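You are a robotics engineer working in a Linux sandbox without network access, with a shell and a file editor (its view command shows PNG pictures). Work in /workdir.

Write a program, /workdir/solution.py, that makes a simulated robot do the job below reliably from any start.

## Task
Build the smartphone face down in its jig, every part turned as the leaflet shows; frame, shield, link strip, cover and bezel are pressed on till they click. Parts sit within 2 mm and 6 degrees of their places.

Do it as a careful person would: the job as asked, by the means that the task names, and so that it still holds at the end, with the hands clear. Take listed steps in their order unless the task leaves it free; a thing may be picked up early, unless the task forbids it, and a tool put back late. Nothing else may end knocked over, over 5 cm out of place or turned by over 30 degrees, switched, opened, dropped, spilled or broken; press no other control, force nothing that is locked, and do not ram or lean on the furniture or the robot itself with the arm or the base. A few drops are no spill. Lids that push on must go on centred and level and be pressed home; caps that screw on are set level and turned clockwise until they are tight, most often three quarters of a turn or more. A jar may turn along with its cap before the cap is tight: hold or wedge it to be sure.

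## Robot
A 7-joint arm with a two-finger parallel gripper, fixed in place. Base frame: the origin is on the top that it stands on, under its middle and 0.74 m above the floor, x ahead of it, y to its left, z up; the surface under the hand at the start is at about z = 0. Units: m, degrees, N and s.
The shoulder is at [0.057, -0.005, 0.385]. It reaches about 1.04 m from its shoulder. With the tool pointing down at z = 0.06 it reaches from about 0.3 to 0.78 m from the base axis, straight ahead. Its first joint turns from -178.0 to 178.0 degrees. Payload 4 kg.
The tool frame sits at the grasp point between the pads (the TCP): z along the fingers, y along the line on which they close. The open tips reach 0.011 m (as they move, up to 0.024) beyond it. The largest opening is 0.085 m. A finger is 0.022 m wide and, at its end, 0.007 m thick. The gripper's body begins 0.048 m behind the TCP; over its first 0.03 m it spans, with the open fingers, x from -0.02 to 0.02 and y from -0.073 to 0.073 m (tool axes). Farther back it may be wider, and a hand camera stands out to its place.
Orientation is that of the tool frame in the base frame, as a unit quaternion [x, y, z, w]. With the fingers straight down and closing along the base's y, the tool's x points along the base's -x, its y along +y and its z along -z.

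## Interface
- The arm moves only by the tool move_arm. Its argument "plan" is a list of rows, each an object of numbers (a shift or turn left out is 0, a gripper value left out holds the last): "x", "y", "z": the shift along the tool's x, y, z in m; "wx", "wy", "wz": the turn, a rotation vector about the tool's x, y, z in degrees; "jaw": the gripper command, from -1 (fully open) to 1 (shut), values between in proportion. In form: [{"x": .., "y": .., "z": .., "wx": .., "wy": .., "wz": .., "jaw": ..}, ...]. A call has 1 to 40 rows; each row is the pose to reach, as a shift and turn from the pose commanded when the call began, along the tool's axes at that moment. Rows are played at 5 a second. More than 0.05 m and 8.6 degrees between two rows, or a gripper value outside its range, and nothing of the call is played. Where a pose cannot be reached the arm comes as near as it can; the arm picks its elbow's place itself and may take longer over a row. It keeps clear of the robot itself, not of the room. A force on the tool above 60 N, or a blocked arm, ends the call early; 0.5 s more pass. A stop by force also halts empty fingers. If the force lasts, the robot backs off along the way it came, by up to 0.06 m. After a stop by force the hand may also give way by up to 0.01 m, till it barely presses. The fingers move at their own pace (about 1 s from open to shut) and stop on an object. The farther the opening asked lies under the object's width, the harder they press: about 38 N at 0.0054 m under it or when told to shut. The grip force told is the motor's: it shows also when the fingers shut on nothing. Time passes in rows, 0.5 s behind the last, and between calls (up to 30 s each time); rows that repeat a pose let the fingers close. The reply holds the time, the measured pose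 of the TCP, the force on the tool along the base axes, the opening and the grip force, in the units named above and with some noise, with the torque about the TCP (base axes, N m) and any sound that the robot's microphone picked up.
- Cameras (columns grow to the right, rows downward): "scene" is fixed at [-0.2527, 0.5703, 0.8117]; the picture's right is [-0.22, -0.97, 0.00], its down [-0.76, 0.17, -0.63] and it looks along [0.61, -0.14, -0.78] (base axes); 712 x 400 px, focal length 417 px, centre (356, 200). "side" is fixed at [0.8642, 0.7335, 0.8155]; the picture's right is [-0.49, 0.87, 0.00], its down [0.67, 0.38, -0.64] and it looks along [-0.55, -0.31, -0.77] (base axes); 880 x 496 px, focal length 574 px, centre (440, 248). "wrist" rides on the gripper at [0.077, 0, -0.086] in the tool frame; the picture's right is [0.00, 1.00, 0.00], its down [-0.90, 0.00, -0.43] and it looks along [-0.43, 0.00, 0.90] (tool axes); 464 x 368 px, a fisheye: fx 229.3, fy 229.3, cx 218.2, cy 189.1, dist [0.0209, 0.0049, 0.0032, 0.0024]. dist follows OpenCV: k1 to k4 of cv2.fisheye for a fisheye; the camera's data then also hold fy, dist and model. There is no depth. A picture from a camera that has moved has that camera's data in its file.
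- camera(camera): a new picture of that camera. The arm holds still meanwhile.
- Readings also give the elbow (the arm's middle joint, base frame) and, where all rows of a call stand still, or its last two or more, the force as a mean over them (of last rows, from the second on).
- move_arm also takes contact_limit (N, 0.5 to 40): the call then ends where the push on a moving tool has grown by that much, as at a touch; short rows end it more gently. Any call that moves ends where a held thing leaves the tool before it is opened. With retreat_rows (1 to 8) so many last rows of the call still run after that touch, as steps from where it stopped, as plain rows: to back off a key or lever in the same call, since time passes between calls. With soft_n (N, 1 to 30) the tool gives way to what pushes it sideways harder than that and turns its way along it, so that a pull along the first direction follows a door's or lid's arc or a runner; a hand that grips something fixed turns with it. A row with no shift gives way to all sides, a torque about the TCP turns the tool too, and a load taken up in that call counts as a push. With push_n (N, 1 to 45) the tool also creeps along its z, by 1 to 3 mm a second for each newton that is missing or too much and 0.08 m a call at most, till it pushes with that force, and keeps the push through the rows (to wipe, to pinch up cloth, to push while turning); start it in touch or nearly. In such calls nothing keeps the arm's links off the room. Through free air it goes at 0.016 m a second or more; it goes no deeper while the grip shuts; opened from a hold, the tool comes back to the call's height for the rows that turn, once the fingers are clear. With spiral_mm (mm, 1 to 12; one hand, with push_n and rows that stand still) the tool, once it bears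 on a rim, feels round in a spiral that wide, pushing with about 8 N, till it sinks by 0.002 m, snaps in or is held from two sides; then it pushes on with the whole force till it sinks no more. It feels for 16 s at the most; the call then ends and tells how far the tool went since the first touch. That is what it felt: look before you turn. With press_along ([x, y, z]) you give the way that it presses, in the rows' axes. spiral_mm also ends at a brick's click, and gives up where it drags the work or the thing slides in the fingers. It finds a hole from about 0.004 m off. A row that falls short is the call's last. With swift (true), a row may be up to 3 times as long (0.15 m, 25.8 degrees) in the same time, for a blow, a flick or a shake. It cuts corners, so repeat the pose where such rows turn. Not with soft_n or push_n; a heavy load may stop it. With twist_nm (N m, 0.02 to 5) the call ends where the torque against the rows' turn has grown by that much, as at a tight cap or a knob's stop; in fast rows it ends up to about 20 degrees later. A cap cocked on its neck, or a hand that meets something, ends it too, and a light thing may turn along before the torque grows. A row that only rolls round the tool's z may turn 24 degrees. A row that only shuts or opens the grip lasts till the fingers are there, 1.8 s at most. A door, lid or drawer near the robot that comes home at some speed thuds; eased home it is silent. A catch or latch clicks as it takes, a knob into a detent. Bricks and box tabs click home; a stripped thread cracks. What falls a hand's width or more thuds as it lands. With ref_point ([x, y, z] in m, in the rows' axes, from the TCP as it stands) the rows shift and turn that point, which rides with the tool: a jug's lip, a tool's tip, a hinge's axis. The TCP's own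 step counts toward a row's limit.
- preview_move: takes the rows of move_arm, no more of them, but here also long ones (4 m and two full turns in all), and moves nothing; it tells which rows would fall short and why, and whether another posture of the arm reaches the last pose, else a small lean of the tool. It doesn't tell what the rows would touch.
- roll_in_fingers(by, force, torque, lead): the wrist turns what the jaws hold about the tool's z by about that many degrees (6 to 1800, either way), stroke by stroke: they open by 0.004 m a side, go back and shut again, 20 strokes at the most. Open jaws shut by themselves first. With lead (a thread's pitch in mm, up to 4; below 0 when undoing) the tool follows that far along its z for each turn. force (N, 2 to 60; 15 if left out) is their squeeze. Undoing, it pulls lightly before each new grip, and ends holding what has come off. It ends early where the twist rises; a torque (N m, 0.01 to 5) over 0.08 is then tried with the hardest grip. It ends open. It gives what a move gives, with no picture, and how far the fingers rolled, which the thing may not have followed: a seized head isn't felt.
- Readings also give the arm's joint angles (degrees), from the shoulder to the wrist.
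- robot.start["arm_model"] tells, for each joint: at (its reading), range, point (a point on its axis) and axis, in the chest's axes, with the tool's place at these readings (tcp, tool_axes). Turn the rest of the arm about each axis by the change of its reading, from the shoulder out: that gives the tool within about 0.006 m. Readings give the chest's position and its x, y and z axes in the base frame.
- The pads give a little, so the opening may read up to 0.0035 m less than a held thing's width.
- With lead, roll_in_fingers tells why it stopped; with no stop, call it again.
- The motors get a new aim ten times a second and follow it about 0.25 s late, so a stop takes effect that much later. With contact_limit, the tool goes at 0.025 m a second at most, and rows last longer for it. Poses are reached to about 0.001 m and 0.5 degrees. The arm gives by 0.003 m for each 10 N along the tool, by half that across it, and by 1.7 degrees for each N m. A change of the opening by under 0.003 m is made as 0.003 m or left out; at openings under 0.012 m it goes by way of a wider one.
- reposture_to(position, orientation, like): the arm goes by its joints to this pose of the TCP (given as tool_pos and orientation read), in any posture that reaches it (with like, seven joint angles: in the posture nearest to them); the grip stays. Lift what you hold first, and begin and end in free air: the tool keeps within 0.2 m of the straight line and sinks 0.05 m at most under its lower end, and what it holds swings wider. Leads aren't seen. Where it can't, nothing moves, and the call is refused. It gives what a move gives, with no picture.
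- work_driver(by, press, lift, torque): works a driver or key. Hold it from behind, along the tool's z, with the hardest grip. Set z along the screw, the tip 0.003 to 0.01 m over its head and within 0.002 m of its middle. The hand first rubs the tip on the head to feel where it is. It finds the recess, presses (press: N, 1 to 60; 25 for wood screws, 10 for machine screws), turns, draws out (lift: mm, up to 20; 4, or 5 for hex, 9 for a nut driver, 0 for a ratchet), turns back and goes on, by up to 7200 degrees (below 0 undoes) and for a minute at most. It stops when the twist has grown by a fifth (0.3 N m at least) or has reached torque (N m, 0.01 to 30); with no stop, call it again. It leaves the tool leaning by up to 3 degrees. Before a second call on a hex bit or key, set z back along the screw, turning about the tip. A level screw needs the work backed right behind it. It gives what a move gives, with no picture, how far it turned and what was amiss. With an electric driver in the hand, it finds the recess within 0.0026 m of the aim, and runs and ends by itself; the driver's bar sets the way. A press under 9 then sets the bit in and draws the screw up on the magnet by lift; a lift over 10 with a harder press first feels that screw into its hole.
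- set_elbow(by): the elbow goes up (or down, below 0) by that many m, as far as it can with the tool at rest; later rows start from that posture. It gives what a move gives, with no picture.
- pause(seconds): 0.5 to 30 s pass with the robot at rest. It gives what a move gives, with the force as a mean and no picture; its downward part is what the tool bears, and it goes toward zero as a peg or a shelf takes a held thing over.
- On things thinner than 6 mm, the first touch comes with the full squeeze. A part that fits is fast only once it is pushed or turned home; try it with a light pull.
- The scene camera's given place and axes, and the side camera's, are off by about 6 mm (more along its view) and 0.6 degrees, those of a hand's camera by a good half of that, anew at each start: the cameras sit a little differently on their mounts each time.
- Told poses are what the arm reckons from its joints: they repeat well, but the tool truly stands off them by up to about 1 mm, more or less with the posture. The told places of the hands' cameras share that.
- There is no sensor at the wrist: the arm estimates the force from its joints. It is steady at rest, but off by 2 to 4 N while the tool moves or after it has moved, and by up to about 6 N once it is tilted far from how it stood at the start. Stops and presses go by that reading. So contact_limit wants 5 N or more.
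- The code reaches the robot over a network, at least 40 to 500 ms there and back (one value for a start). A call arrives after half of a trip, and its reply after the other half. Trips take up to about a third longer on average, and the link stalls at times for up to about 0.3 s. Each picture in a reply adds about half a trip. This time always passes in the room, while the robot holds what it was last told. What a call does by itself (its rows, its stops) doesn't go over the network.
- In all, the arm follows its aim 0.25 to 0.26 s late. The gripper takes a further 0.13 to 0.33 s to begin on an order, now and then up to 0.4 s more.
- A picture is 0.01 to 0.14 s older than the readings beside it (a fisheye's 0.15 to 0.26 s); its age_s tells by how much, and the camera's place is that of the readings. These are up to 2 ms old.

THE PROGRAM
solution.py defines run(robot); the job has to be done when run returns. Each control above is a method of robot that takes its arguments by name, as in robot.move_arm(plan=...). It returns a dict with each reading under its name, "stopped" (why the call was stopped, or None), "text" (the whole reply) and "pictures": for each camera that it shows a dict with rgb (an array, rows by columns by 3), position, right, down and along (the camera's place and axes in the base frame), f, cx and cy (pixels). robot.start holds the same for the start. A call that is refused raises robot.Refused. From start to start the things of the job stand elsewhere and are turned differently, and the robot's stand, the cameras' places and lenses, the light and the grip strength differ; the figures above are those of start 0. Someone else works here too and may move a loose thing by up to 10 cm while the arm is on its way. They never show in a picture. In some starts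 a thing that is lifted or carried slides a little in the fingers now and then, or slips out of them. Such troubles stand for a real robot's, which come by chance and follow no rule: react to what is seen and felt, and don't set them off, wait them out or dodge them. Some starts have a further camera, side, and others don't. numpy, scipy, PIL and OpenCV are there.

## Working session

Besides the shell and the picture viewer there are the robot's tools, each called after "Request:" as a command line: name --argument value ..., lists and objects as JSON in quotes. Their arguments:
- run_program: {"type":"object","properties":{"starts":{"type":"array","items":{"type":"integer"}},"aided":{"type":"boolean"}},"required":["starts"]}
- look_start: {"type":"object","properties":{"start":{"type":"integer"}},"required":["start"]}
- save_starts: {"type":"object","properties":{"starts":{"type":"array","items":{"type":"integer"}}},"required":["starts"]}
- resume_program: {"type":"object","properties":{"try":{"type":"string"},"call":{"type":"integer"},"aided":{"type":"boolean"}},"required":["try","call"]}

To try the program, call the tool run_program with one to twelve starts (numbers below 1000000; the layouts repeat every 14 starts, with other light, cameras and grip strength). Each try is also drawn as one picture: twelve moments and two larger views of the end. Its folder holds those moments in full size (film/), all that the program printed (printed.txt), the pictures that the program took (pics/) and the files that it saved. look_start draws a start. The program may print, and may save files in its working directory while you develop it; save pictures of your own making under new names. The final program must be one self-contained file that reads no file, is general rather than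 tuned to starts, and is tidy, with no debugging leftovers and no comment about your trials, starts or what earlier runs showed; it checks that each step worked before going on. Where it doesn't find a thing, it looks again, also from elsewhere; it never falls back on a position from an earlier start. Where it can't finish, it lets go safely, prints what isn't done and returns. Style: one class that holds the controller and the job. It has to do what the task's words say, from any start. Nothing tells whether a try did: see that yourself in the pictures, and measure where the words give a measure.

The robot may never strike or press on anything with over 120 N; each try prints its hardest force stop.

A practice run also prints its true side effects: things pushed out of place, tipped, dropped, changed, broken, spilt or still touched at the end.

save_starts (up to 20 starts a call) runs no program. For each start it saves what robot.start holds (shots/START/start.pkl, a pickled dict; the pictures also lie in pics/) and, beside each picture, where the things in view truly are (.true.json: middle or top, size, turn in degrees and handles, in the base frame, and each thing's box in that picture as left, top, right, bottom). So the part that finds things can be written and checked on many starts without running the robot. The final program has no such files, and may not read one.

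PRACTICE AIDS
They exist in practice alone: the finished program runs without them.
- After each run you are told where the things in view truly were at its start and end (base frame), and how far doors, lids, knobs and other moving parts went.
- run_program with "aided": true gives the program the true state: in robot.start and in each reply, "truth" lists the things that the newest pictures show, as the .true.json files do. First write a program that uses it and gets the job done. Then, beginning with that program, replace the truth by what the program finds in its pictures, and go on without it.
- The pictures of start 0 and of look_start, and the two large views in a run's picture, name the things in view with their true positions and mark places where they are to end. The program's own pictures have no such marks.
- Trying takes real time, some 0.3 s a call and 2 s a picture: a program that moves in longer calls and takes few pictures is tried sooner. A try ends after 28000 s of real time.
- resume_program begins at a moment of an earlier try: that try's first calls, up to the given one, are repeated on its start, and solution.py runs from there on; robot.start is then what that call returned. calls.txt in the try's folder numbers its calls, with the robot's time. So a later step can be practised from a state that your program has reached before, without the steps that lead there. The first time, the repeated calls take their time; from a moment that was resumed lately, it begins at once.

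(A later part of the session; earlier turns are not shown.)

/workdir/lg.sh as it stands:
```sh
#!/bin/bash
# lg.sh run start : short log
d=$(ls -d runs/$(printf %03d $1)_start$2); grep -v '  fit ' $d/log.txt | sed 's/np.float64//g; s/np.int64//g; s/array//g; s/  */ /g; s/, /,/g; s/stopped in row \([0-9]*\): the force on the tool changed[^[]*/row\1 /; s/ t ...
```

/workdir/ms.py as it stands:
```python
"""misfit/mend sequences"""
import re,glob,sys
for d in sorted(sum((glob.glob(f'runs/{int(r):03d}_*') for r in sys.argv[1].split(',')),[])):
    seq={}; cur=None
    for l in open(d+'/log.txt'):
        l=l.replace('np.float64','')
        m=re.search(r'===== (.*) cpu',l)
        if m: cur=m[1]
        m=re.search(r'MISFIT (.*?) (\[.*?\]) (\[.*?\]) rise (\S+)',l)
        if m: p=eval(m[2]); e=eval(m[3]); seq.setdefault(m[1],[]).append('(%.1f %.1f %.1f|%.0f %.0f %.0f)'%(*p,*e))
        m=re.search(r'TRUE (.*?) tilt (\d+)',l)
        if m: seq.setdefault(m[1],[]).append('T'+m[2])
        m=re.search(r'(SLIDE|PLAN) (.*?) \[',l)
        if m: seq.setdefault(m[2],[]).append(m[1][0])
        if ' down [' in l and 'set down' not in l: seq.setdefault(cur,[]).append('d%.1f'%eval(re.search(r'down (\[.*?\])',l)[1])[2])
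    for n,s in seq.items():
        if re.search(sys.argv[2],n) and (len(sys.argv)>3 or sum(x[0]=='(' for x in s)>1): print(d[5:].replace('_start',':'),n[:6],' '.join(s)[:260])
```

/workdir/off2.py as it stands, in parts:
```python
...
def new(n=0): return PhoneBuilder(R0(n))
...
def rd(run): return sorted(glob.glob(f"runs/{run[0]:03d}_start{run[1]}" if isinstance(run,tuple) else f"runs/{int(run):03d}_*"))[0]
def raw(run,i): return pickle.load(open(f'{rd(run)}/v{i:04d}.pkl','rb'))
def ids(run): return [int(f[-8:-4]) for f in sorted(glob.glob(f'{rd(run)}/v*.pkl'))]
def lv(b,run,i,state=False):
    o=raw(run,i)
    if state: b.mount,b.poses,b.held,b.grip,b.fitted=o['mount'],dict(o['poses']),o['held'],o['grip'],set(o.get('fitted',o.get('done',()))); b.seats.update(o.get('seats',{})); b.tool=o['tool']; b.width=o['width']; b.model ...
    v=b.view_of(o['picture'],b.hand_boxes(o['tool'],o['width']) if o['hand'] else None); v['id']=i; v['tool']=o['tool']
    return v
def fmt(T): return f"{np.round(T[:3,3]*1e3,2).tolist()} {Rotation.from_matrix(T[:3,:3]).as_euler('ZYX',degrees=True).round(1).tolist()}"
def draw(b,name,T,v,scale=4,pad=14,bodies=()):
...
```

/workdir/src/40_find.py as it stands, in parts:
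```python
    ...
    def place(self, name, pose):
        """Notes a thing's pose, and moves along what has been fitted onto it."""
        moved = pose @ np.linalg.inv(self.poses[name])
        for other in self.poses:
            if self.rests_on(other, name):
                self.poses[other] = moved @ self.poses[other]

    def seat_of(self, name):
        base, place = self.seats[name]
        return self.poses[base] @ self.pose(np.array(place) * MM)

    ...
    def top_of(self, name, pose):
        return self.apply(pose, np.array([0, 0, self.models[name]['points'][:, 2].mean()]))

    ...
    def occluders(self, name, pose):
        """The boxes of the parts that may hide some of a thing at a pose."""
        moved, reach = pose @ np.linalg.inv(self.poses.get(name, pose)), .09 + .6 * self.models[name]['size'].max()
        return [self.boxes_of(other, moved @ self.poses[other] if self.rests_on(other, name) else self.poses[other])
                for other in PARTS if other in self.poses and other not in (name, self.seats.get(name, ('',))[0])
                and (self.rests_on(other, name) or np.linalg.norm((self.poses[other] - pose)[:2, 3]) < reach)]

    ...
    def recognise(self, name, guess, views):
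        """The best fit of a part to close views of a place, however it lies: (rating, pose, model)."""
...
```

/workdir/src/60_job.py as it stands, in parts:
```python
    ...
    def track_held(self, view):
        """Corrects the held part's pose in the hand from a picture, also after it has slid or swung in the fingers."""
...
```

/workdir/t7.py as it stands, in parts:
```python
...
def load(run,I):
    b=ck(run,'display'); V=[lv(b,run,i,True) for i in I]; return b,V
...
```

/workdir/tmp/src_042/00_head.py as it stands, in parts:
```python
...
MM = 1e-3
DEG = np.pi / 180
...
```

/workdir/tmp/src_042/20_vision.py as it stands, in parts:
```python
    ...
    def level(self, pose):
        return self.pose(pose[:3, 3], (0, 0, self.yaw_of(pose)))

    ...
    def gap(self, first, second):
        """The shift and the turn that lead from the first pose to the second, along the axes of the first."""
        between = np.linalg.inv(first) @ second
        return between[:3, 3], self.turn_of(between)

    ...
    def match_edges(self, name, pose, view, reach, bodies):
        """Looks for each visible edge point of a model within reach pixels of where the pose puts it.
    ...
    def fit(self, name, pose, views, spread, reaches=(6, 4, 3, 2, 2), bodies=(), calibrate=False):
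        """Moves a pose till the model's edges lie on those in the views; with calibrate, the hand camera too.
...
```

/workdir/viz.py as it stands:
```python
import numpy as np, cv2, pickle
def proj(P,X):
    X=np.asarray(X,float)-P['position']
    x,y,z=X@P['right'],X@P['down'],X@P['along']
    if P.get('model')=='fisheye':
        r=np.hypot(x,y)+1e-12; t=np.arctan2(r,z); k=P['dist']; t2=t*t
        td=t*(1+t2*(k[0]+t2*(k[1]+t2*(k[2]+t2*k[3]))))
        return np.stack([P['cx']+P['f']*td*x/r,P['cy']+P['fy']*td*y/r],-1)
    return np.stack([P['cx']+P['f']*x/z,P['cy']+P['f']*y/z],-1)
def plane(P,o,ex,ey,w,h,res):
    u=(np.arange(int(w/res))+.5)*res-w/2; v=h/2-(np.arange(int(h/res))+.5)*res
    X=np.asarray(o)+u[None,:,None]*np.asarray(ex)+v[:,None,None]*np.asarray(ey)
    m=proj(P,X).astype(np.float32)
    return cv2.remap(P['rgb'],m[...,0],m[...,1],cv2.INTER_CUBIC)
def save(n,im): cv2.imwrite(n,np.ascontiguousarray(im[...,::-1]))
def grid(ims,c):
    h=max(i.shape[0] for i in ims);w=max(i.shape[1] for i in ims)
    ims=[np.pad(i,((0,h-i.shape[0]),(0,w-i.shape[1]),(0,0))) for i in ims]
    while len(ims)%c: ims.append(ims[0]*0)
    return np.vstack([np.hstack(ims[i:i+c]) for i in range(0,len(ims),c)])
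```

View /workdir/tmp/a.png

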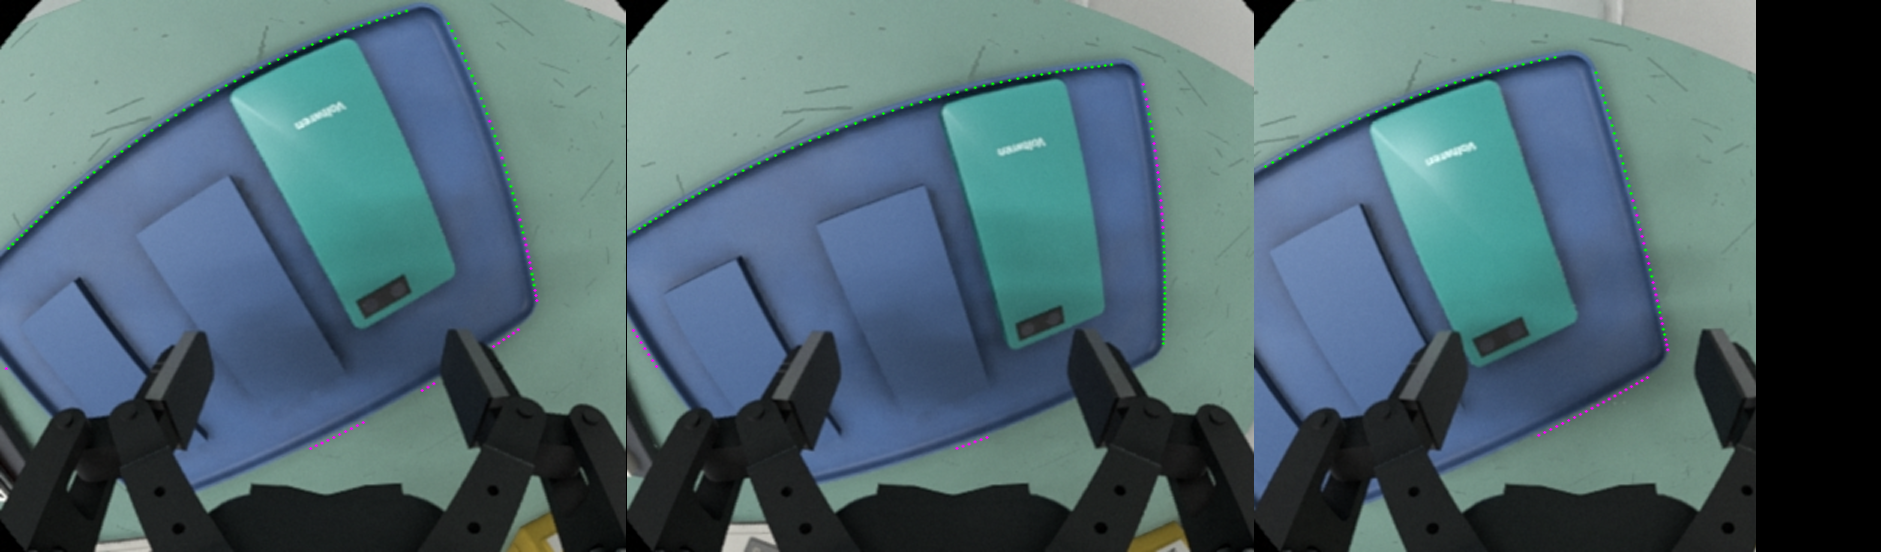

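```bash
cd /workdir && cat > t22.py <<'E'
from off2 import *
for d in sorted(glob.glob('runs/042_*')):
    run=(42,int(d.split('start')[1])); out=[]
    for i in ids(run):
        o=raw(run,i)
        if o['held'] in('shield','link strip') and o['seats']['main board'][0]=='battery':
            b=new(); ck_=sorted(glob.glob(d+'/ck_*'))[-1]; b.balance=pickle.load(open(ck_,'rb'))['balance']
            v=lv(b,run,i,True)
            if np.linalg.norm((b.poses[b.held]-b.seat_of(b.held))[:2,3])>.01: continue
            b.log=lambda *a:None; b.track_held(v)
            n='jig'; p,s=b.fit(n,b.poses[n],[v],(3,3,.4,.1,.1,3),(6,4,3,2,2),b.occluders(n,b.poses[n])); j=b.gap(b.poses[n],p)[0]
            if s>.4: b.place(n,b.level(p))
            n='frame'; p,s=b.fit(n,b.poses[n],[v],(.5,.5,.2,.1,.1,.5),(2,2,2),b.occluders(n,b.poses[n]))
            if s>.4: b.place(n,b.level(p))
            n='main board'; t=f"{o['held'][0]} n{b.match_edges(n,b.poses[n],v,2,b.occluders(n,b.poses[n]))[4].sum():.0f}"
            for slack,re in((3,(6,4,3,2,2)),(.5,(2,2,2))):
                p,s=b.fit(n,b.poses[n],[v],(slack,slack,.2,.1,.1,slack),re,b.occluders(n,b.poses[n]))
                g=b.gap(b.poses[n],p); t+=' (%.1f %.1f %.1f s%.2f)'%(*g[0][:2]/MM,g[1][2]/DEG,s)
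            out.append(t)
    print(run[1],' | '.join(out[:4]))
E
python3 t22.py
```

```text
114 s n47 (-0.4 0.4 1.3 s0.72) (-0.4 0.4 0.4 s0.71) | s n49 (0.0 -0.1 -0.6 s0.59) (0.0 -0.2 -0.1 s0.59) | l n177 (-0.5 -0.2 -0.7 s0.73) (-0.5 -0.2 -0.3 s0.75) | l n141 (0.1 0.2 0.2 s0.72) (0.1 0.2 0.1 s0.72)
118 s n42 (-0.4 0.3 0.9 s0.86) (-0.4 0.2 0.3 s0.86) | s n33 (-0.5 0.4 -0.4 s0.53) (-0.4 0.2 0.1 s0.52) | l n9 (-0.0 0.0 0.0 s0.00) (-0.0 0.0 0.0 s0.00) | l n20 (0.2 0.2 -0.2 s0.92) (0.2 0.2 -0.0 s0.92)
126 s n207 (0.4 0.2 0.2 s0.89) (0.4 0.2 0.1 s0.89) | s n186 (0.1 0.1 -0.0 s0.87) (0.1 0.1 -0.0 s0.86) | l n0 (0.0 0.0 0.0 s0.00) (0.0 0.0 0.0 s0.00) | l n17 (0.3 -0.6 -0.1 s0.92) (0.2 -0.3 -0.0 s0.91)
127 s n94 (-0.2 0.9 0.8 s0.82) (-0.1 0.8 0.4 s0.82) | s n47 (-0.2 0.3 -0.5 s0.70) (-0.2 0.2 -0.1 s0.70) | l n9 (0.0 0.0 -0.0 s0.00) (0.0 0.0 -0.0 s0.00) | l n19 (0.2 -2.7 -0.2 s0.94) (0.1 0.1 -0.0 s0.24)
128 s n94 (0.0 0.3 -0.4 s0.68) (0.0 0.3 -0.3 s0.68) | s n93 (0.6 0.1 0.9 s0.67) (0.5 0.1 0.5 s0.66) | l n176 (0.0 -0.3 0.3 s0.86) (0.0 -0.3 0.2 s0.86) | l n149 (-0.0 0.0 -0.0 s0.81) (0.0 0.0 -0.0 s0.81)
129 s n61 (-0.2 0.2 -0.3 s0.74) (-0.1 0.2 -0.2 s0.71) | s n67 (0.5 0.1 0.2 s0.88) (0.4 0.1 0.2 s0.88) | l n0 (0.0 -0.0 -0.0 s0.00) (0.0 -0.0 -0.0 s0.00) | l n17 (0.5 0.1 -0.2 s0.90) (0.1 0.1 -0.0 s0.89)
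130 s n83 (-0.3 0.1 0.5 s0.60) (-0.2 0.1 0.2 s0.60) | s n92 (0.1 -0.1 -0.7 s0.56) (0.1 -0.2 -0.2 s0.56) | l n0 (-0.0 0.0 0.0 s0.00) (-0.0 0.0 0.0 s0.00) | l n21 (-0.2 -0.6 0.2 s0.91) (-0.1 -0.3 0.0 s0.91)
131 s n87 (-0.5 0.1 -0.8 s0.67) (-0.4 -0.1 -0.3 s0.67) | s n104 (-0.1 -0.1 -0.3 s0.59) (-0.1 -0.2 -0.1 s0.59) | l n9 (-0.0 0.0 0.0 s0.00) (-0.0 0.0 0.0 s0.00) | l n22 (0.4 -2.2 -0.0 s0.94) (0.2 0.2 -0.0 s0.17)
133 s n62 (-0.1 0.4 1.5 s0.62) (-0.1 0.3 0.4 s0.62) | s n42 (-0.2 0.4 -0.6 s0.45) (-0.1 0.1 0.0 s0.45) | l n0 (0.0 0.0 -0.0 s0.00) (0.0 0.0 -0.0 s0.00) | l n17 (0.4 -1.6 -0.1 s0.92) (0.2 -0.7 -0.0 s0.64)
135 s n126 (-0.0 0.6 -0.8 s0.62) (-0.0 0.3 -0.1 s0.63) | s n126 (0.1 -0.9 1.1 s0.64) (-0.0 -0.5 0.0 s0.62) | l n8 (0.0 0.0 -0.0 s0.00) (0.0 0.0 -0.0 s0.00) | l n17 (0.0 -1.4 0.5 s0.79) (-0.0 -0.5 -0.0 s0.47)
136 s n173 (0.2 -0.8 -0.1 s0.61) (0.2 -0.7 -0.1 s0.59) | s n150 (0.1 -0.3 0.0 s0.62) (0.1 -0.2 -0.0 s0.62) | l n0 (-0.0 0.0 -0.0 s0.00) (-0.0 0.0 -0.0 s0.00) | l n18 (0.1 -1.8 -0.1 s0.83) (0.0 -0.9 -0.0 s0.40)
137 s n169 (-0.0 -0.3 0.0 s0.82) (0.0 -0.3 -0.0 s0.82) | s n155 (-0.0 0.0 0.1 s0.81) (-0.0 0.0 0.1 s0.82) | l n0 (0.0 0.0 -0.0 s0.00) (0.0 0.0 -0.0 s0.00) | l n17 (0.0 -0.2 -0.1 s0.94) (0.0 -0.1 -0.0 s0.94)
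```

```bash
cd /workdir && W=150 ./lg.sh 42 135 | grep -v refused | sed -n '/===== shield/,/===== cover/p' | grep -vE 'hollow|   grip|above|at grip|closed' | head -120
```

```text
[849] ===== shield cpu 164
[859] RATING main board 0.66 [422.58,-59.39,31.48] [135.8,0.3,4.3] 
[859] BOARD [0.1 0.7 1.3] [ 3.7 -1.4 0.6]
[867] RATING shield 0.76 [287.25,45.57,8.81] [120.8,20.6,-1.2] 
[883] carry shield 5.0 hardness 0 shove None
[883] PLAN shield [287.25,45.57,8.81] [120.8,20.6,-1.2] hold [-4.6,0.0,23.27] [0.0,-50.0,0.0] cost 5.0383 width 0.0195 bite 0.0020
[888] last look [-4.38,0.65,-0.0] [0.3,0.0,-0.0] 0.5325303155973755
[888] TROUBLE the shield is no longer where it was
[897] RATING main board 0.63 [422.39,-59.54,30.79] [135.6,0.4,4.6] 
[897] BOARD [-0. 0.8 1.4] [ 4. -1.3 0.3]
[905] RATING shield 0.66 [287.28,45.61,8.45] [120.4,18.5,-4.8] 
[913] carry shield 5.4 hardness 0 shove None
[913] PLAN shield [287.28,45.61,8.45] [120.4,18.5,-4.8] hold [-4.6,0.0,23.4] [180.0,50.0,0.0] cost 5.3783 width 0.0195 bite 0.0019
[918] last look [-0.4,0.85,-0.0] [-0.5,0.0,-0.0] 0.7317237941412823
[929] grip [0.02,-0.55,-0.05] [0.3,1.7,-0.0] 0.87 1
[932] grip [-0.27,-0.77,-0.05] [0.3,1.3,-0.0] 0.86 1
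[938] down [0.05,0.29,0.55] [-0.1,-0.1,-0.5] [ 0.82 -0.43 1.1 ]
[958] RATING main board 0.59 [422.49,-59.44,30.55] [135.4,-0.0,-0.0] 
[958] BOARD [0.7 0.9 0.8] [-0.5 -1.7 -0. ]
[964] RATING shield 0.96 [433.52,-70.47,36.57] [135.1,0.0,0.0] 
[964] MISFIT shield [0.24,0.11,1.77] [0.1,1.8,-1.6] rise 2.33
[965] TRUE shield tilt 0 yaw 136.0 [0.8,0.2,2.7]
[969] ! move_arm row37 ['heard: snap',"stopped in row 37: the force on the tool changed by as much as was asked; the commanded pose now lies on the ro
[969] pressed shield [-1.06,-1.84,2.82] [-0.0,-0.3,0.4] [-0.9 1.5 4. ]
[972] ===== link strip cpu 173
[981] RATING main board 0.5 [422.35,-59.64,31.04] [135.4,-0.0,-0.0] 
[981] BOARD [0.1 1.4 0.9] [-0.5 -1.7 -0.2]
[989] RATING link strip 0.88 [209.43,220.04,11.13] [135.0,-0.0,0.0] 
[991] carry link strip 0.4 hardness 0 shove None
[991] PLAN link strip [209.44,220.05,11.07] [135.0,-0.0,0.0] hold [0.0,0.0,21.6] [90.0,0.0,0.0] cost 0.3862 width 0.0100 bite 0.0019
[996] last look [-0.24,-0.37,0.0] [0.0,-0.0,-0.0] 0.9693194910082544
[1004] grip [-0.16,-0.72,0.07] [-0.0,0.0,-1.1] 0.59 1
[1007] grip [0.33,0.55,0.09] [-0.1,0.0,1.4] 0.56 1
[1011] down [-0.33,0.25,1.03] [0.1,0.2,0.3] [-0.11 1.97 -0.24]
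[1022] RATING main board 0.51 [421.86,-60.11,30.63] [135.6,1.2,10.2] 
[1022] BOARD [0. 0.5 2.1] [ 9.6 -0.5 -0.1]
[1031] RATING main board 0.48 [421.73,-60.06,30.86] [135.8,1.2,11.1] 
[1031] MISFIT main board [-0.19,1.68,0.16] [0.5,-0.8,11.1] rise 3.02
[1032] TRUE main board tilt 0 yaw 136.0 [0.2,0.7,2.8]
[1039] RATING link strip 0.61 [451.79,-28.42,36.27] [136.0,0.0,-0.0] 
[1039] MISFIT link strip [-1.6,-0.49,1.6] [-3.6,-2.2,-0.2] rise 1.92
[1040] TRUE link strip tilt 0 yaw 136.0 [-1.6,0.1,2.3]
[1040] MEND link strip 0
[1040] PLAN link strip [451.38,-27.58,36.31] [134.9,-2.2,-0.2] hold [0.0,0.0,21.6] [90.0,0.0,0.0] cost 0.1250 width 0.0100 bite 0.0019
[1044] last look [-0.83,0.07,0.0] [1.1,0.0,0.0] 0.9102339924242766
[1052] grip [-0.07,0.11,0.08] [-0.1,0.0,-0.8] 0.56 1
[1055] grip [-0.19,0.12,0.08] [-0.1,0.0,1.1] 0.59 1
[1061] down [-0.26,-0.48,1.21] [-0.1,-0.3,-0.2] [-0.5 2.22 -1.01]
[1072] RATING main board 0.4 [421.7,-60.15,29.92] [135.2,0.1,12.5] 
[1072] BOARD [-0. 1.1 -0.3] [12. -1.7 -0.1]
[1081] RATING main board 0.6 [422.63,-59.45,30.55] [134.9,-0.0,-0.0] 
[1081] MISFIT main board [-0.37,0.94,0.53] [-0.3,0.1,2.6] rise 1.17
[1082] TRUE main board tilt 0 yaw 135.0 [0.2,0.6,3.0]
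[1089] RATING link strip 0.56 [450.33,-27.14,36.51] [137.9,0.0,-0.0] 
[1089] MISFIT link strip [2.01,0.3,1.03] [2.7,0.1,-0.1] rise 1.09
[1090] TRUE link strip tilt 0 yaw 138.0 [1.4,1.4,1.5]
[1090] MEND link strip 1
[1090] PLAN link strip [449.29,-25.79,36.5] [140.3,0.1,-0.1] hold [0.0,0.0,21.6] [90.0,0.0,0.0] cost 0.1113 width 0.0100 bite 0.0019
[1094] last look [-1.44,0.44,0.0] [-2.4,0.0,0.0] 0.8899219527004905
[1102] grip [-0.09,-0.42,0.09] [0.1,-0.0,-0.9] 0.58 1
[1105] grip [0.09,0.76,0.09] [-0.2,0.0,1.1] 0.59 1
[1111] down [0.83,-0.17,0.85] [0.0,0.0,-0.0] [-0.86 1.38 -0.29]
[1122] RATING main board 0.51 [422.1,-60.22,31.07] [135.3,1.9,9.8] 
[1122] BOARD [-0.5 0.6 1.9] [ 9.3 0.2 -0.1]
[1131] RATING main board 0.49 [421.93,-60.36,30.74] [135.8,3.2,11.2] 
[1131] MISFIT main board [-0.47,1.62,-0.09] [0.3,0.3,10.8] rise 2.52
[1132] TRUE main board tilt 0 yaw 135.0 [0.2,0.5,3.0]
[1139] RATING link strip 0.68 [450.81,-24.97,31.94] [-42.4,-1.6,-6.0] 
[1139] MISFIT link strip [3.3,-2.2,-2.05] [2.4,0.7,4.8] rise 1.09
[1140] TRUE link strip tilt 6 yaw 137.0 [2.6,-2.2,-1.5]
[1140] MEND link strip 2
[1140] PLAN link strip [449.5,-23.54,32.48] [140.1,0.7,4.8] hold [0.0,4.68,23.17] [90.0,10.0,0.0] cost 0.9837 width 0.0100 bite 0.0019
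[1144] last look [-1.94,0.08,0.0] [-2.6,0.0,0.0] 0.9571817983328568
[1152] grip [0.0,0.13,0.06] [0.1,-0.0,0.8] 0.65 1
[1155] grip [-0.26,0.22,0.06] [-0.1,-0.0,0.1] 0.63 1
[1161] down [-0.55,0.7,0.55] [-0.0,-0.2,0.2] [0.95 2.24 0.6 ]
[1172] RATING main board 0.67 [423.93,-58.67,30.13] [143.3,-0.0,0.0] 
[1172] BOARD [-0.5 -1.9 0.8] [-0.7 -1.7 8.2]
[1181] RATING main board 0.66 [424.08,-58.77,29.84] [143.3,0.0,-0.0] 
[1181] MISFIT main board [-0.75,-1.13,0.47] [8.2,-1.2,-1.6] rise 1.36
[1182] TRUE main board tilt 0 yaw 143.0 [0.5,-0.8,3.5]
[1182] MEND main board 0
[1182] PLAN main board [424.12,-58.72,30.03] [143.4,0.5,-0.8] hold [0.0,0.0,20.32] [90.0,0.0,0.0] cost 0.9215 width 0.0523 bite 0.0013
[1186] last look [0.02,0.35,0.0] [0.4,-0.0,-0.0] 0.6864092651954258
[1190] SLIP move_arm None [423.4,-59.2,58.5] [-126.3,0.7,0.5] 0.0525 0.4
[1190] TROUBLE the main board slipped out of the fingers
[1191] ! move_arm stopped in row 1: the held thing left the tool; the commanded pose is now the measured one ['heard: pop','stopped in row 1: the held
[1199] RATING main board 0.59 [423.28,-58.9,30.36] [143.6,-0.0,-0.0] 
[1199] MISFIT main board [0.07,-0.4,0.12] [8.3,-1.9,-0.4] rise 1.1
[1200] TRUE main board tilt 0 yaw 144.0 [0.0,-0.3,3.3]
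[1200] MEND main board 1
[1208] PLAN main board [423.09,-58.95,29.85] [143.5,-0.3,0.4] hold [20.92,-0.0,23.45] [180.0,0.0,0.0] cost 2.1908 width 0.0262 bite 0.0015
[1212] last look [-0.6,-0.26,0.0] [-0.2,0.0,-0.0] 0.6184691838731907
[1220] grip [0.29,-0.76,0.07] [-0.3,-1.6,-0.1] 0.55 1
[1223] grip [0.07,-0.4,0.05] [0.0,-0.1,-0.1] 0.47 9
[1229] ! move_arm row13 ["stopped in row 13: the force on the tool changed by as much as was asked; the commanded pose now lies on the row's line,as f
[1229] down [-0.11,-0.56,2.16] [0.1,-0.1,-0.2] [-0.3 0.9 1.5]
[1232] down [-0.39,-0.81,1.87] [0.1,-0.1,-0.4] [-0.21 2.72 5.18]
[1235] down [-0.38,-0.22,1.78] [-0.0,-0.3,-0.3] [0.04 2.55 3.46]
[1238] down [-0.23,-1.07,1.59] [-0.0,-0.3,-0.3] [0.54 2.39 4.26]
[1249] RATING main board 0.64 [423.86,-58.32,30.29] [135.6,-0.0,-0.0] 
[1249] MISFIT main board [-0.34,-0.72,0.92] [0.4,0.2,-7.2] rise 2.66
[1250] TRUE main board tilt 0 yaw 135.0 [0.6,-0.3,3.6]
[1256] RATING link strip 0.57 [460.14,-18.15,30.19] [136.1,11.1,0.4] 
[1256] carry link strip 1.8 hardness 0 shove None
[1256] PLAN link strip [460.22,-18.22,29.88] [136.1,11.1,0.4] hold [-0.0,-25.04,21.6] [90.0,0.0,0.0] cost 1.7986 width 0.0100 bite 0.0019
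[1260] last look [0.14,0.05,0.0] [-0.1,-0.0,0.0] 0.8292150280183808
[1269] grip [-0.08,0.0,0.08] [0.3,-0.0,-0.5] 0.66 1
[1272] grip [-0.08,0.17,0.09] [0.2,-0.0,0.4] 0.68 1
[1278] down [-0.33,0.24,0.88] [0.2,0.3,0.0] [0.81 2.48 0.79]
[1288] RATING main board 0.62 [424.01,-58.33,30.48] [134.6,-0.9,-3.5] 
[1288] BOARD [-0.5 -2.8 2. ] [-4.1 -2.6 -0.3]
[1295] RATING link strip 0.56 [453.19,-27.8,36.38] [133.3,-0.0,0.0] 
[1295] MISFIT link strip [1.01,0.08,0.1] [0.3,9.6,-0.1] rise 1.12
[1296] TRUE link strip tilt 0 yaw 133.0 [3.1,0.4,0.8]
[1307] ! move_arm None ['heard: snap']
[1307] pressed strip 14 [-1.3 0.4 3. ] [-1.83 -0.21 24.13] 1
[1310] ===== main board cpu 191
[1319] RATING main board 0.6 [422.57,-57.59,30.64] [134.6,0.0,-3.4] 
[1323] carry main board 3.5 hardness 0 shove None
```

```bash
cd /workdir && cat > t23.py <<'E'
from off2 import *
run=tuple(map(int,sys.argv[1].split(':'))); n=sys.argv[2]; I=list(map(int,sys.argv[3:])); ims=[]
for a,c in zip(I[::2],I[1::2]):
    b=new(); b.balance=pickle.load(open(sorted(glob.glob(rd(run)+'/ck_*'))[-1],'rb'))['balance']
    vs=[lv(b,run,a),lv(b,run,c,True)]
    r,p,m=b.recognise(n,b.poses[n],[dict(v,middle=b.top_of(n,b.poses[n])) for v in vs]); print(round(r,2),fmt(p))
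    ims+=[draw(b,n,p,v,480,bodies=b.occluders(n,p)) for v in vs]
save('tmp/a.png',grid(ims,4))
E
python3 t23.py 42:135 'main board' 978 981 1019 1022 1036 1039 1086 1089
```

```text
Traceback (most recent call last):
  File "/workdir/t23.py", line 5, in <module>
    vs=[lv(b,run,a),lv(b,run,c,True)]
        ~~^^^^^^^^^
  File "/workdir/off2.py", line 18, in lv
    o=raw(run,i)
  File "/workdir/off2.py", line 15, in raw
    def raw(run,i): return pickle.load(open(f'{rd(run)}/v{i:04d}.pkl','rb'))
                                       ~~~~^^^^^^^^^^^^^^^^^^^^^^^^^^^^^^^^
FileNotFoundError: [Errno 2] No such file or directory: 'runs/042_start135/v0978.pkl'
```

View /workdir/tmp/a.png

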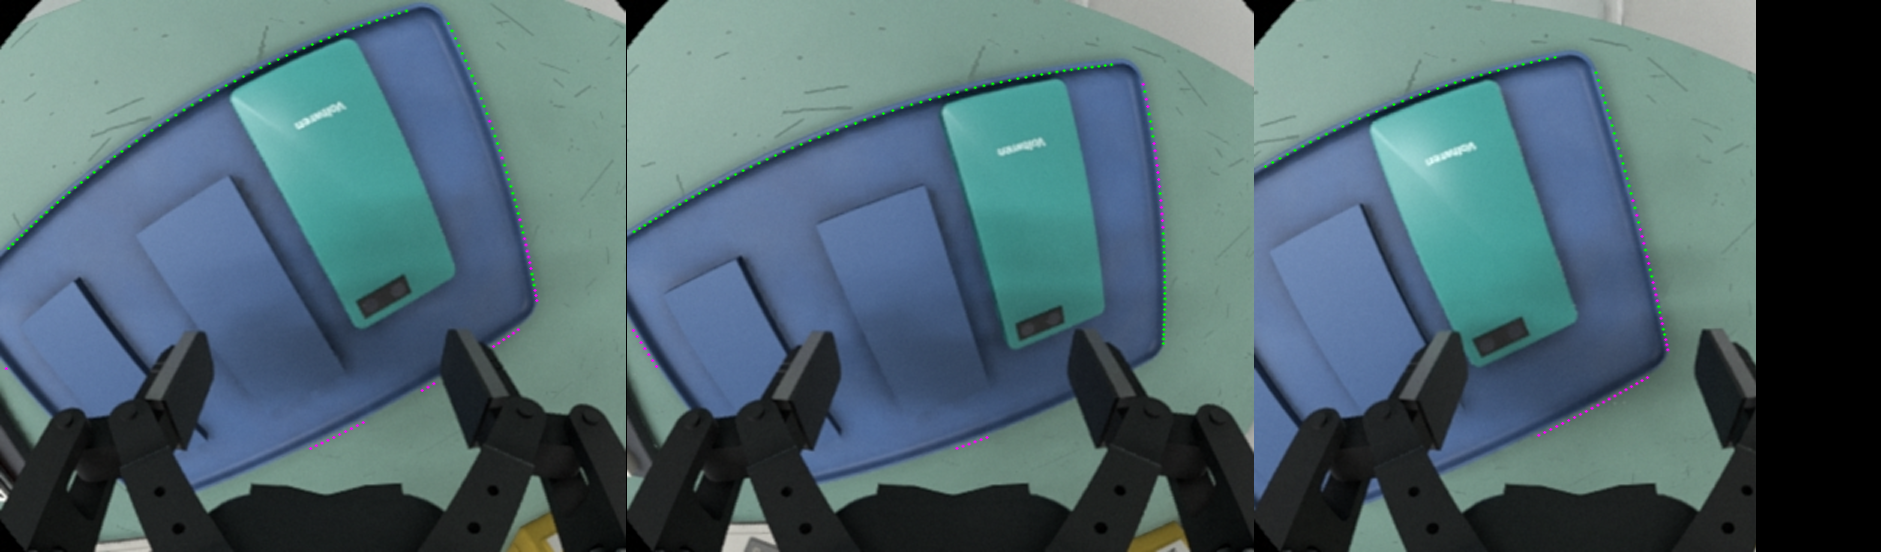

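```bash
cd /workdir && cat > t23.py <<'E'
from off2 import *
run=tuple(map(int,sys.argv[1].split(':'))); n=sys.argv[2]; I=list(map(int,sys.argv[3:])); ims=[]
for c in I:
    a=max(i for i in ids(run) if i<c)
    b=new(); b.balance=pickle.load(open(sorted(glob.glob(rd(run)+'/ck_*'))[-1],'rb'))['balance']
    vs=[lv(b,run,a),lv(b,run,c,True)]
    r,p,m=b.recognise(n,b.poses[n],[dict(v,middle=b.top_of(n,b.poses[n])) for v in vs]); print(round(r,2),fmt(p))
    ims+=[draw(b,n,p,v,480,bodies=b.occluders(n,p)) for v in vs]
save('tmp/a.png',grid(ims,4))
E
python3 t23.py 42:135 'main board' 981 1022 1039 1089
```

```text
0.5 [422.35, -59.64, 31.04] [135.4, -0.0, -0.0]
0.51 [421.86, -60.11, 30.63] [135.6, 1.2, 10.2]
0.58 [422.12, -59.73, 30.27] [135.1, 0.0, 0.0]
0.58 [422.5, -59.42, 30.69] [135.0, -0.0, -0.0]
```

View /workdir/tmp/a.png

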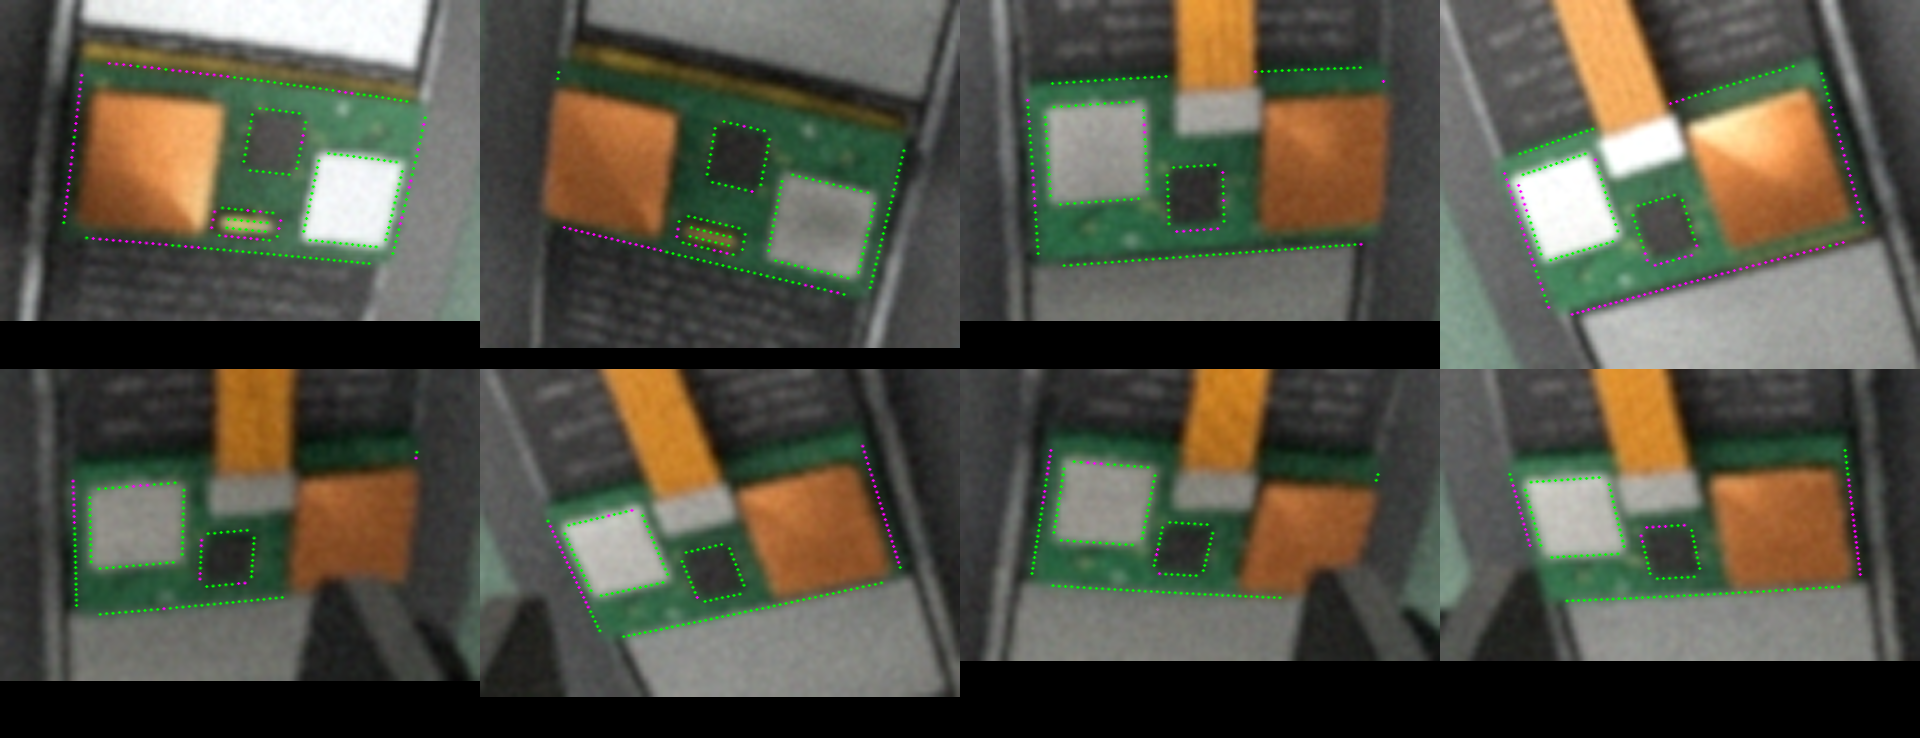

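```bash
cd /workdir && echo 135; W=170 ./lg.sh 42 135 | grep -v refused | sed -n '1,/===== shield/p' | grep -E '=====|shield|TROUBLE|last look' | grep -B3 -A3 -E 'shield' | grep -v hollow | head -50; echo 133;  W=170 ./lg.sh 42 133 | grep -v refused | grep -B4 -A2 -E 'TROUBLE' | grep -v hollow | head -30; echo 127; W=210 ./lg.sh 42 127 | grep -v refused | sed -n '/===== battery/,/===== main/p' | head -40
```

```text
135
[56] ===== display cpu 26
[70] RATING shield 0.21 [776.61,-331.42,11.77] [116.9,-8.4,1.7] 
[82] RATING shield 0.44 [778.5,-324.9,19.33] [117.1,0.0,0.0] [-1.4,-0.0,9.25] [0.0,90.0,0.0]
[82] carry shield 3.3 hardness 0 shove None
[82] PLAN shield [778.5,-324.9,19.33] [117.1,0.0,0.0] hold [-2.84,0.0,39.09] [0.0,20.0,0.0] cost 3.3065 width 0.0195 bite 0.0037
[87] last look [-1.77,-1.16,-0.0] [-0.7,-0.0,0.0] 0.09107309668618346
[87] TROUBLE the shield is no longer where it was
[100] RATING shield 0.26 [776.74,-332.67,13.09] [-153.3,0.0,-0.0] 
[118] RATING shield 0.27 [769.44,-299.06,22.0] [115.9,-0.0,0.0] [-1.4,-0.0,9.25] [0.0,90.0,0.0]
[130] RATING shield 0.49 [776.3,-334.46,22.51] [116.5,-6.3,32.2] 
[130] carry shield 14.3 hardness 4.6 shove None
[130] PLAN shield [776.3,-334.46,22.51] [116.5,-6.3,32.2] hold [13.42,0.0,21.25] [0.0,60.0,0.0] cost 14.2685 width 0.0195 bite 0.0020
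[136] last look [3.48,1.35,-0.0] [-0.6,-0.0,-0.0] 0.13380148521767982
[136] TROUBLE the shield is no longer where it was
[151] RATING shield 0.3 [779.57,-331.77,14.08] [-147.9,-35.8,-6.0] 
[163] RATING shield 0.27 [779.13,-331.5,12.14] [-149.1,-26.7,-6.7] 
[175] RATING shield 0.39 [776.12,-338.88,22.74] [116.6,-0.0,0.0] [-0.0,1.4,9.75] [0.0,0.0,90.0]
[175] carry shield 3.2 hardness 0 shove None
[175] PLAN shield [776.12,-338.88,22.74] [116.6,-0.0,0.0] hold [1.4,0.0,39.88] [0.0,30.0,0.0] cost 3.1982 width 0.0028 bite 0.0040
[182] last look [-0.0,0.0,0.0] [-0.0,0.0,0.0] 0.0
[182] TROUBLE the shield is no longer where it was
[201] RATING shield 0.13 [751.49,-309.45,11.13] [117.6,-0.0,-0.0] 
[219] RATING shield 0.27 [770.05,-298.19,21.8] [116.7,-0.0,0.0] [-1.4,-0.0,9.25] [0.0,90.0,0.0]
[225] RATING shield 0.12 [751.78,-309.73,10.72] [116.2,-2.6,2.4] 
[237] RATING shield 0.23 [758.91,-265.63,21.32] [24.2,23.5,-6.1] 
[260] RATING shield 0.23 [776.35,-331.07,12.35] [117.9,-0.0,-0.0] 
[270] RATING shield 0.82 [286.79,45.39,9.04] [119.9,24.2,-6.9] 
[285] last look [0.22,-0.19,-0.0] [0.0,0.0,0.0] 0.7744169008648893
[315] ===== frame cpu 127
[327] last look [-0.15,0.11,-0.01] [-0.0,0.0,0.0] 0.8720413150484159
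--
[773] last look [0.15,0.13,-0.0] [-0.0,-0.0,-0.0] 0.9823866948152556
[800] ===== main board cpu 161
[819] last look [-0.42,-0.45,0.0] [0.4,-0.0,0.0] 0.6567888181298016
[849] ===== shield cpu 164
133
[689] RATING shield 0.75 [81.14,262.56,10.08] [-0.3,-0.0,0.0] 
[698] carry shield 2.5 hardness 0 shove None
[698] PLAN shield [81.11,262.52,10.96] [179.3,0.0,0.0] hold [0.0,1.6,25.59] [90.0,-10.0,0.0] cost 2.4760 width 0.0185 bite 0.0007
[703] last look [-0.09,-0.09,-0.0] [0.6,-0.0,-0.0] 0.5798965544136994
[703] TROUBLE the shield is no longer where it was
[710] RATING main board 0.64 [388.58,307.58,30.11] [-179.7,-0.0,-0.0] 
[710] BOARD [-0.1 -0.1 0.4] [-1.2 -0.3 0.1]
--
[718] RATING shield 0.9 [80.8,262.08,10.86] [179.6,0.0,-0.0] 
[730] carry shield 1.5 hardness 0 shove None
[730] PLAN shield [80.81,262.03,10.96] [179.7,0.0,-0.0] hold [0.0,0.0,22.98] [90.0,0.0,0.0] cost 1.5313 width 0.0185 bite 0.0017
[735] last look [-0.5,-0.7,-0.0] [-0.0,-0.0,-0.0] 0.6625106784218495
[735] TROUBLE the shield is no longer where it was
[742] RATING main board 0.65 [388.63,307.58,30.48] [-179.8,-0.0,0.0] 
[742] BOARD [-0.1 -0.1 0.4] [-1.2 -0.3 0. ]
--
[1055] pressed bezel [1.32,0.53,0.26] [-0.1,0.3,-0.3] [0. 3.8 3.7]
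[1064] RATING bezel 0.4 [378.86,250.87,34.54] [-178.6,0.2,16.0] 
[1064] MISFIT bezel [-0.14,0.81,0.26] [1.6,0.4,9.1] rise 1.48
[1065] TRUE bezel tilt 0 yaw -180.0 [-1.3,-1.1,3.3]
[1065] TROUBLE None
127
[482] ===== battery cpu 55
[490] RATING battery 0.76 [114.42,445.11,7.47] [-111.6,-15.4,5.2] 
[490] carry battery 1.9 hardness 0 shove None
[490] PLAN battery [114.0,445.37,8.55] [-111.9,-15.4,5.3] hold [0.0,0.0,21.6] [90.0,0.0,0.0] cost 1.8539 width 0.0521 bite 0.0016
[495] last look [0.05,-0.0,-0.0] [0.3,0.0,-0.0] 0.9202673176877305
[498] at grip [-0.58,-0.04,0.07] [-0.2,0.1,-0.1]
[501] closed [-0.25,0.24,-0.77] [-0.2,0.2,0.1] 0.0479 1.2 [ 0.39 -0.69 -2.01]
[502] TROUBLE the fingers missed the battery
[510] RATING battery 0.77 [109.02,440.24,8.92] [-102.9,-18.9,4.6] 
[510] carry battery 1.9 hardness 0 shove None
[510] PLAN battery [109.21,440.4,9.7] [-102.8,-18.9,4.6] hold [0.0,5.47,21.89] [-90.0,0.0,0.0] cost 1.9425 width 0.0521 bite 0.0013
[515] last look [0.41,0.54,-0.0] [0.2,0.0,0.0] 0.9127189794085311
[517] at grip [0.1,0.3,-0.17] [0.2,-0.1,-0.2]
[520] closed [0.04,-0.51,-0.88] [0.2,-0.1,-0.1] 0.0459 1.2 [ 0.37 0.79 -0.16]
[521] TROUBLE the fingers missed the battery
[530] RATING battery 0.78 [108.27,436.71,9.38] [-101.7,-20.4,4.4] 
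[530] carry battery 2.6 hardness 0 shove None
[530] PLAN battery [108.44,436.86,10.21] [-101.6,-20.4,4.4] hold [0.0,2.24,23.93] [-90.0,10.0,0.0] cost 2.6333 width 0.0521 bite 0.0009
[535] last look [0.25,0.08,-0.0] [-0.2,0.0,0.0] 0.9088496052098011
[537] at grip [-0.23,-0.2,0.12] [0.1,-0.2,-0.1]
[538] ! move_arm stopped in row 1: the held thing left the tool; the commanded pose is now the measured one ['stopped in row 1: the held thing left the tool; the commanded pose is now the measured one']
[540] closed [-0.05,-0.77,-0.93] [0.1,-0.1,0.0] 0.0476 0.1 [ 0.35 1.2 -1.32]
[541] TROUBLE the fingers missed the battery
[550] RATING battery 0.85 [107.85,434.8,8.67] [-101.4,-17.8,3.8] 
[550] carry battery 2.8 hardness 0 shove None
[550] PLAN battery [107.95,434.85,9.15] [-101.4,-17.8,3.8] hold [-0.0,-7.71,23.04] [-90.0,-10.0,0.0] cost 2.8273 width 0.0521 bite 0.0018
[555] last look [0.01,0.18,-0.0] [0.2,0.0,-0.0] 0.953685339298509
[557] at grip [0.01,0.1,0.22] [0.0,0.1,-0.0]
[558] closed [-0.11,0.18,0.05] [0.0,0.1,-0.0] 0.0524 13.2 [-0.2 0.09 -0.76]
[563] grip [1.12,0.93,-0.11] [0.1,0.1,0.2] 0.86 1
[566] grip [0.27,-0.15,-0.08] [-0.0,0.1,-0.2] 0.74 1
[567] above rim 2.5 drop 1.3 [-0.29,0.14,4.0] [-0.0,0.4,-0.1]
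[572] down [-0.13,-0.2,2.23] [-0.0,0.2,0.1] [-0.57 -0.77 2.96]
[575] down [-0.87,0.27,2.06] [-0.0,0.0,0.3] [-0.15 -1.36 2.72]
[578] down [0.33,0.67,2.06] [-0.0,0.0,0.3] [0.07 1.64 1.51]
[581] down [-0.59,0.4,2.34] [-0.1,-0.1,0.1] [-0.54 -1.56 1.82]
[591] RATING battery 0.79 [439.78,319.59,25.98] [-179.9,0.0,-0.0] 
[591] MISFIT battery [-0.04,0.11,1.46] [-0.1,2.4,-2.5] rise 3.73
[592] TRUE battery tilt 0 yaw -180.0 [-0.4,1.0,3.5]
[592] MEND battery 0
```

```bash
cd /workdir && python3 ms.py 42 '.' | cut -c1-230 | grep -vE ' (frame|cover|bezel|shield) ' ; echo; grep -h -A12 INSIDE runs/042_*/log.txt | grep TRUE | awk '{for(i=1;i<=NF;i++) if($i=="tilt" && $(i+1)>0) print}' | head; grep -h CHECK runs/042_*/log.txt | sed 's/^[^C]*CHECK //' | awk '{for(i=1;i<=NF;i++) if($i ~ /^[01]\.[0-9]+$/){ if($i<.42) print; break}}'
```

```text
042:114 main b P d1.8 (1.2 -2.0 -0.3|0 -2 1) T0 P d3.5 d2.5 (0.6 0.9 0.1|-0 -2 3) T0 T0
042:118 batter P d3.1 (0.2 2.3 0.7|-0 -0 3) T2 S (0.0 -0.5 -0.4|0 1 -0) T0 T0
042:118 main b P d0.7 (0.2 0.9 0.3|-0 -1 4) T0 P d2.4 (0.4 0.3 -0.4|0 -2 3) T0 T0
042:126 loudsp P d2.5 (-3.7 0.4 1.5|0 10 6) T12 S (-1.8 0.2 0.6|0 20 -1) T0 S (-0.1 0.2 0.4|1 6 -1) T0 T0
042:126 gold c P d2.9 d2.1 d2.0 (-1.3 -0.8 0.4|1 13 -7) T0 S (0.4 -0.6 -0.1|-1 -2 -4) T0 T0
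042:126 main b P d-0.1 (0.2 0.2 -0.4|-0 -1 3) T0 P d3.4 (0.5 0.6 0.1|-0 -2 4) T0 T0
042:127 batter P P P P d2.2 d2.1 d2.1 d2.3 (-0.0 0.1 1.5|-0 2 -2) T0 S (-0.1 -0.1 1.3|-0 2 -2) T0
042:127 link s P d1.1 (0.3 -0.3 -6.8|-0 3 1) T0 P d0.9 (-1.6 -0.5 -2.2|4 -1 12) T0 P
042:128 main b P d1.1 (-0.2 0.5 0.3|0 -0 3) T0 P d3.3 (0.2 0.2 0.6|-1 -3 3) T0 T0
042:129 main b P d1.8 (0.6 -0.4 0.2|0 -1 0) T0 P d2.9 (0.5 0.2 0.7|0 -0 3) T0 T0
042:130 silver P d1.9 d1.8 (1.1 0.2 0.2|1 -9 1) T0 S (-0.2 -0.1 -0.2|-0 1 0) T0 T0
042:130 main b P d0.5 (-0.0 -0.4 0.1|1 -0 0) T0 P d3.2 (0.4 0.1 0.8|-0 -1 3) T0 T0
042:131 gold c P d2.3 d1.8 d1.8 d1.4 (-0.9 -0.9 0.5|1 11 -8) T0 S (0.4 -0.4 -0.2|-0 -3 -3) T0 T0
042:131 main b P d1.0 (0.4 -0.7 -0.1|0 -2 -0) T0 P (0.3 1.1 1.0|0 -1 6) T0 P d3.3 (0.5 0.1 0.3|1 -1 3) T0 T0
042:131 link s d1.0 P d-0.2 (0.1 -0.4 3.7|-1 1 -3) T0 P (1.1 0.1 1.1|-5 0 -0) T0 P d0.6 (-0.3 0.3 1.2|-0 2 0) T0 T0
042:133 loudsp P d1.5 (1.5 0.5 0.4|0 -13 3) T0 S (0.0 0.3 0.3|0 -4 3) T0 T0
042:133 main b P d0.9 (0.3 -0.2 -0.8|-0 -1 -2) T0 P d2.7 (0.1 0.0 -0.4|1 -2 3) T0 T0
042:135 chargi P d1.0 (-0.0 -0.1 -0.1|-0 -2 1) T0 (-0.1 -0.4 1.2|-0 2 1) T0 T0
042:135 gold c P d2.2 d1.7 (-0.9 -0.9 0.7|1 14 -10) T0 S (0.6 -0.5 0.1|0 -2 -3) T0 T0
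042:135 main b P d0.6 (0.1 0.9 0.4|0 -2 4) T0 (-0.2 1.7 0.2|0 -1 11) T0 (-0.4 0.9 0.5|-0 0 3) T0 (-0.5 1.6 -0.1|0 0 11) T0 (-0.8 -1.1 0.5|8 -1 -2) T0 P (0.1 -0.4 0.1|8 -2 -0) T0 P (-0.3 -0.7 0.9|0 0 -7) T0 P d2.6 (0.2 -0.2 -0.1|0 
042:135 link s P d1.0 (-1.6 -0.5 1.6|-4 -2 -0) T0 P d1.2 (2.0 0.3 1.0|3 0 -0) T0 P d0.8 (3.3 -2.2 -2.0|2 1 5) T6 P d0.6 d2.2 d1.9 d1.8 d1.6 P d0.9 (1.0 0.1 0.1|0 10 -0) T0 T0
042:136 motor P d3.1 (-0.7 -0.3 0.2|1 7 -4) T0 (0.4 2.1 0.7|1 -1 1) T0 S (0.1 0.1 0.7|0 -1 3) T0 T0
042:136 chargi P d2.8 (0.1 -0.2 -0.2|0 1 0) T0 (-0.1 -0.3 0.9|-0 4 -2) T0 T0
042:136 loudsp P d1.7 (0.4 0.4 0.8|0 -4 3) T0 (0.1 -0.4 -0.3|-1 1 -1) T0 T0
042:136 main b P d2.1 (0.9 -0.4 -0.8|-1 -2 -1) T0 (-1.6 -2.9 -0.5|-1 -2 -0) T0 P (1.1 -0.5 -0.5|-0 -2 -2) T0 P d3.2 (0.6 0.9 0.3|-0 -0 3) T0 T0
042:136 link s P d1.0 d0.3 (0.9 -0.9 3.4|2 10 -2) T0 P (0.0 0.0 1.3|2 2 1) T0 T0
042:137 main b P d0.7 (-0.3 0.5 -0.1|-0 -1 1) T0 P (0.4 -1.0 0.7|1 0 4) T0 T0

charging board 0.39 [-0.37, -0.19, -0.03] [0.1, 2.1, 0.2]
charging board 0.38 [-0.48, -0.03, 0.54] [0.7, 2.4, 1.1]
charging board 0.33 [-0.5, -0.07, 0.66] [-0.6, 2.5, 0.6]
loudspeaker 0.36 [0.34, -0.03, 0.66] [0.3, -5.1, -0.6]
loudspeaker 0.36 [0.63, 1.86, 0.4] [-0.4, -1.7, 0.7]
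```

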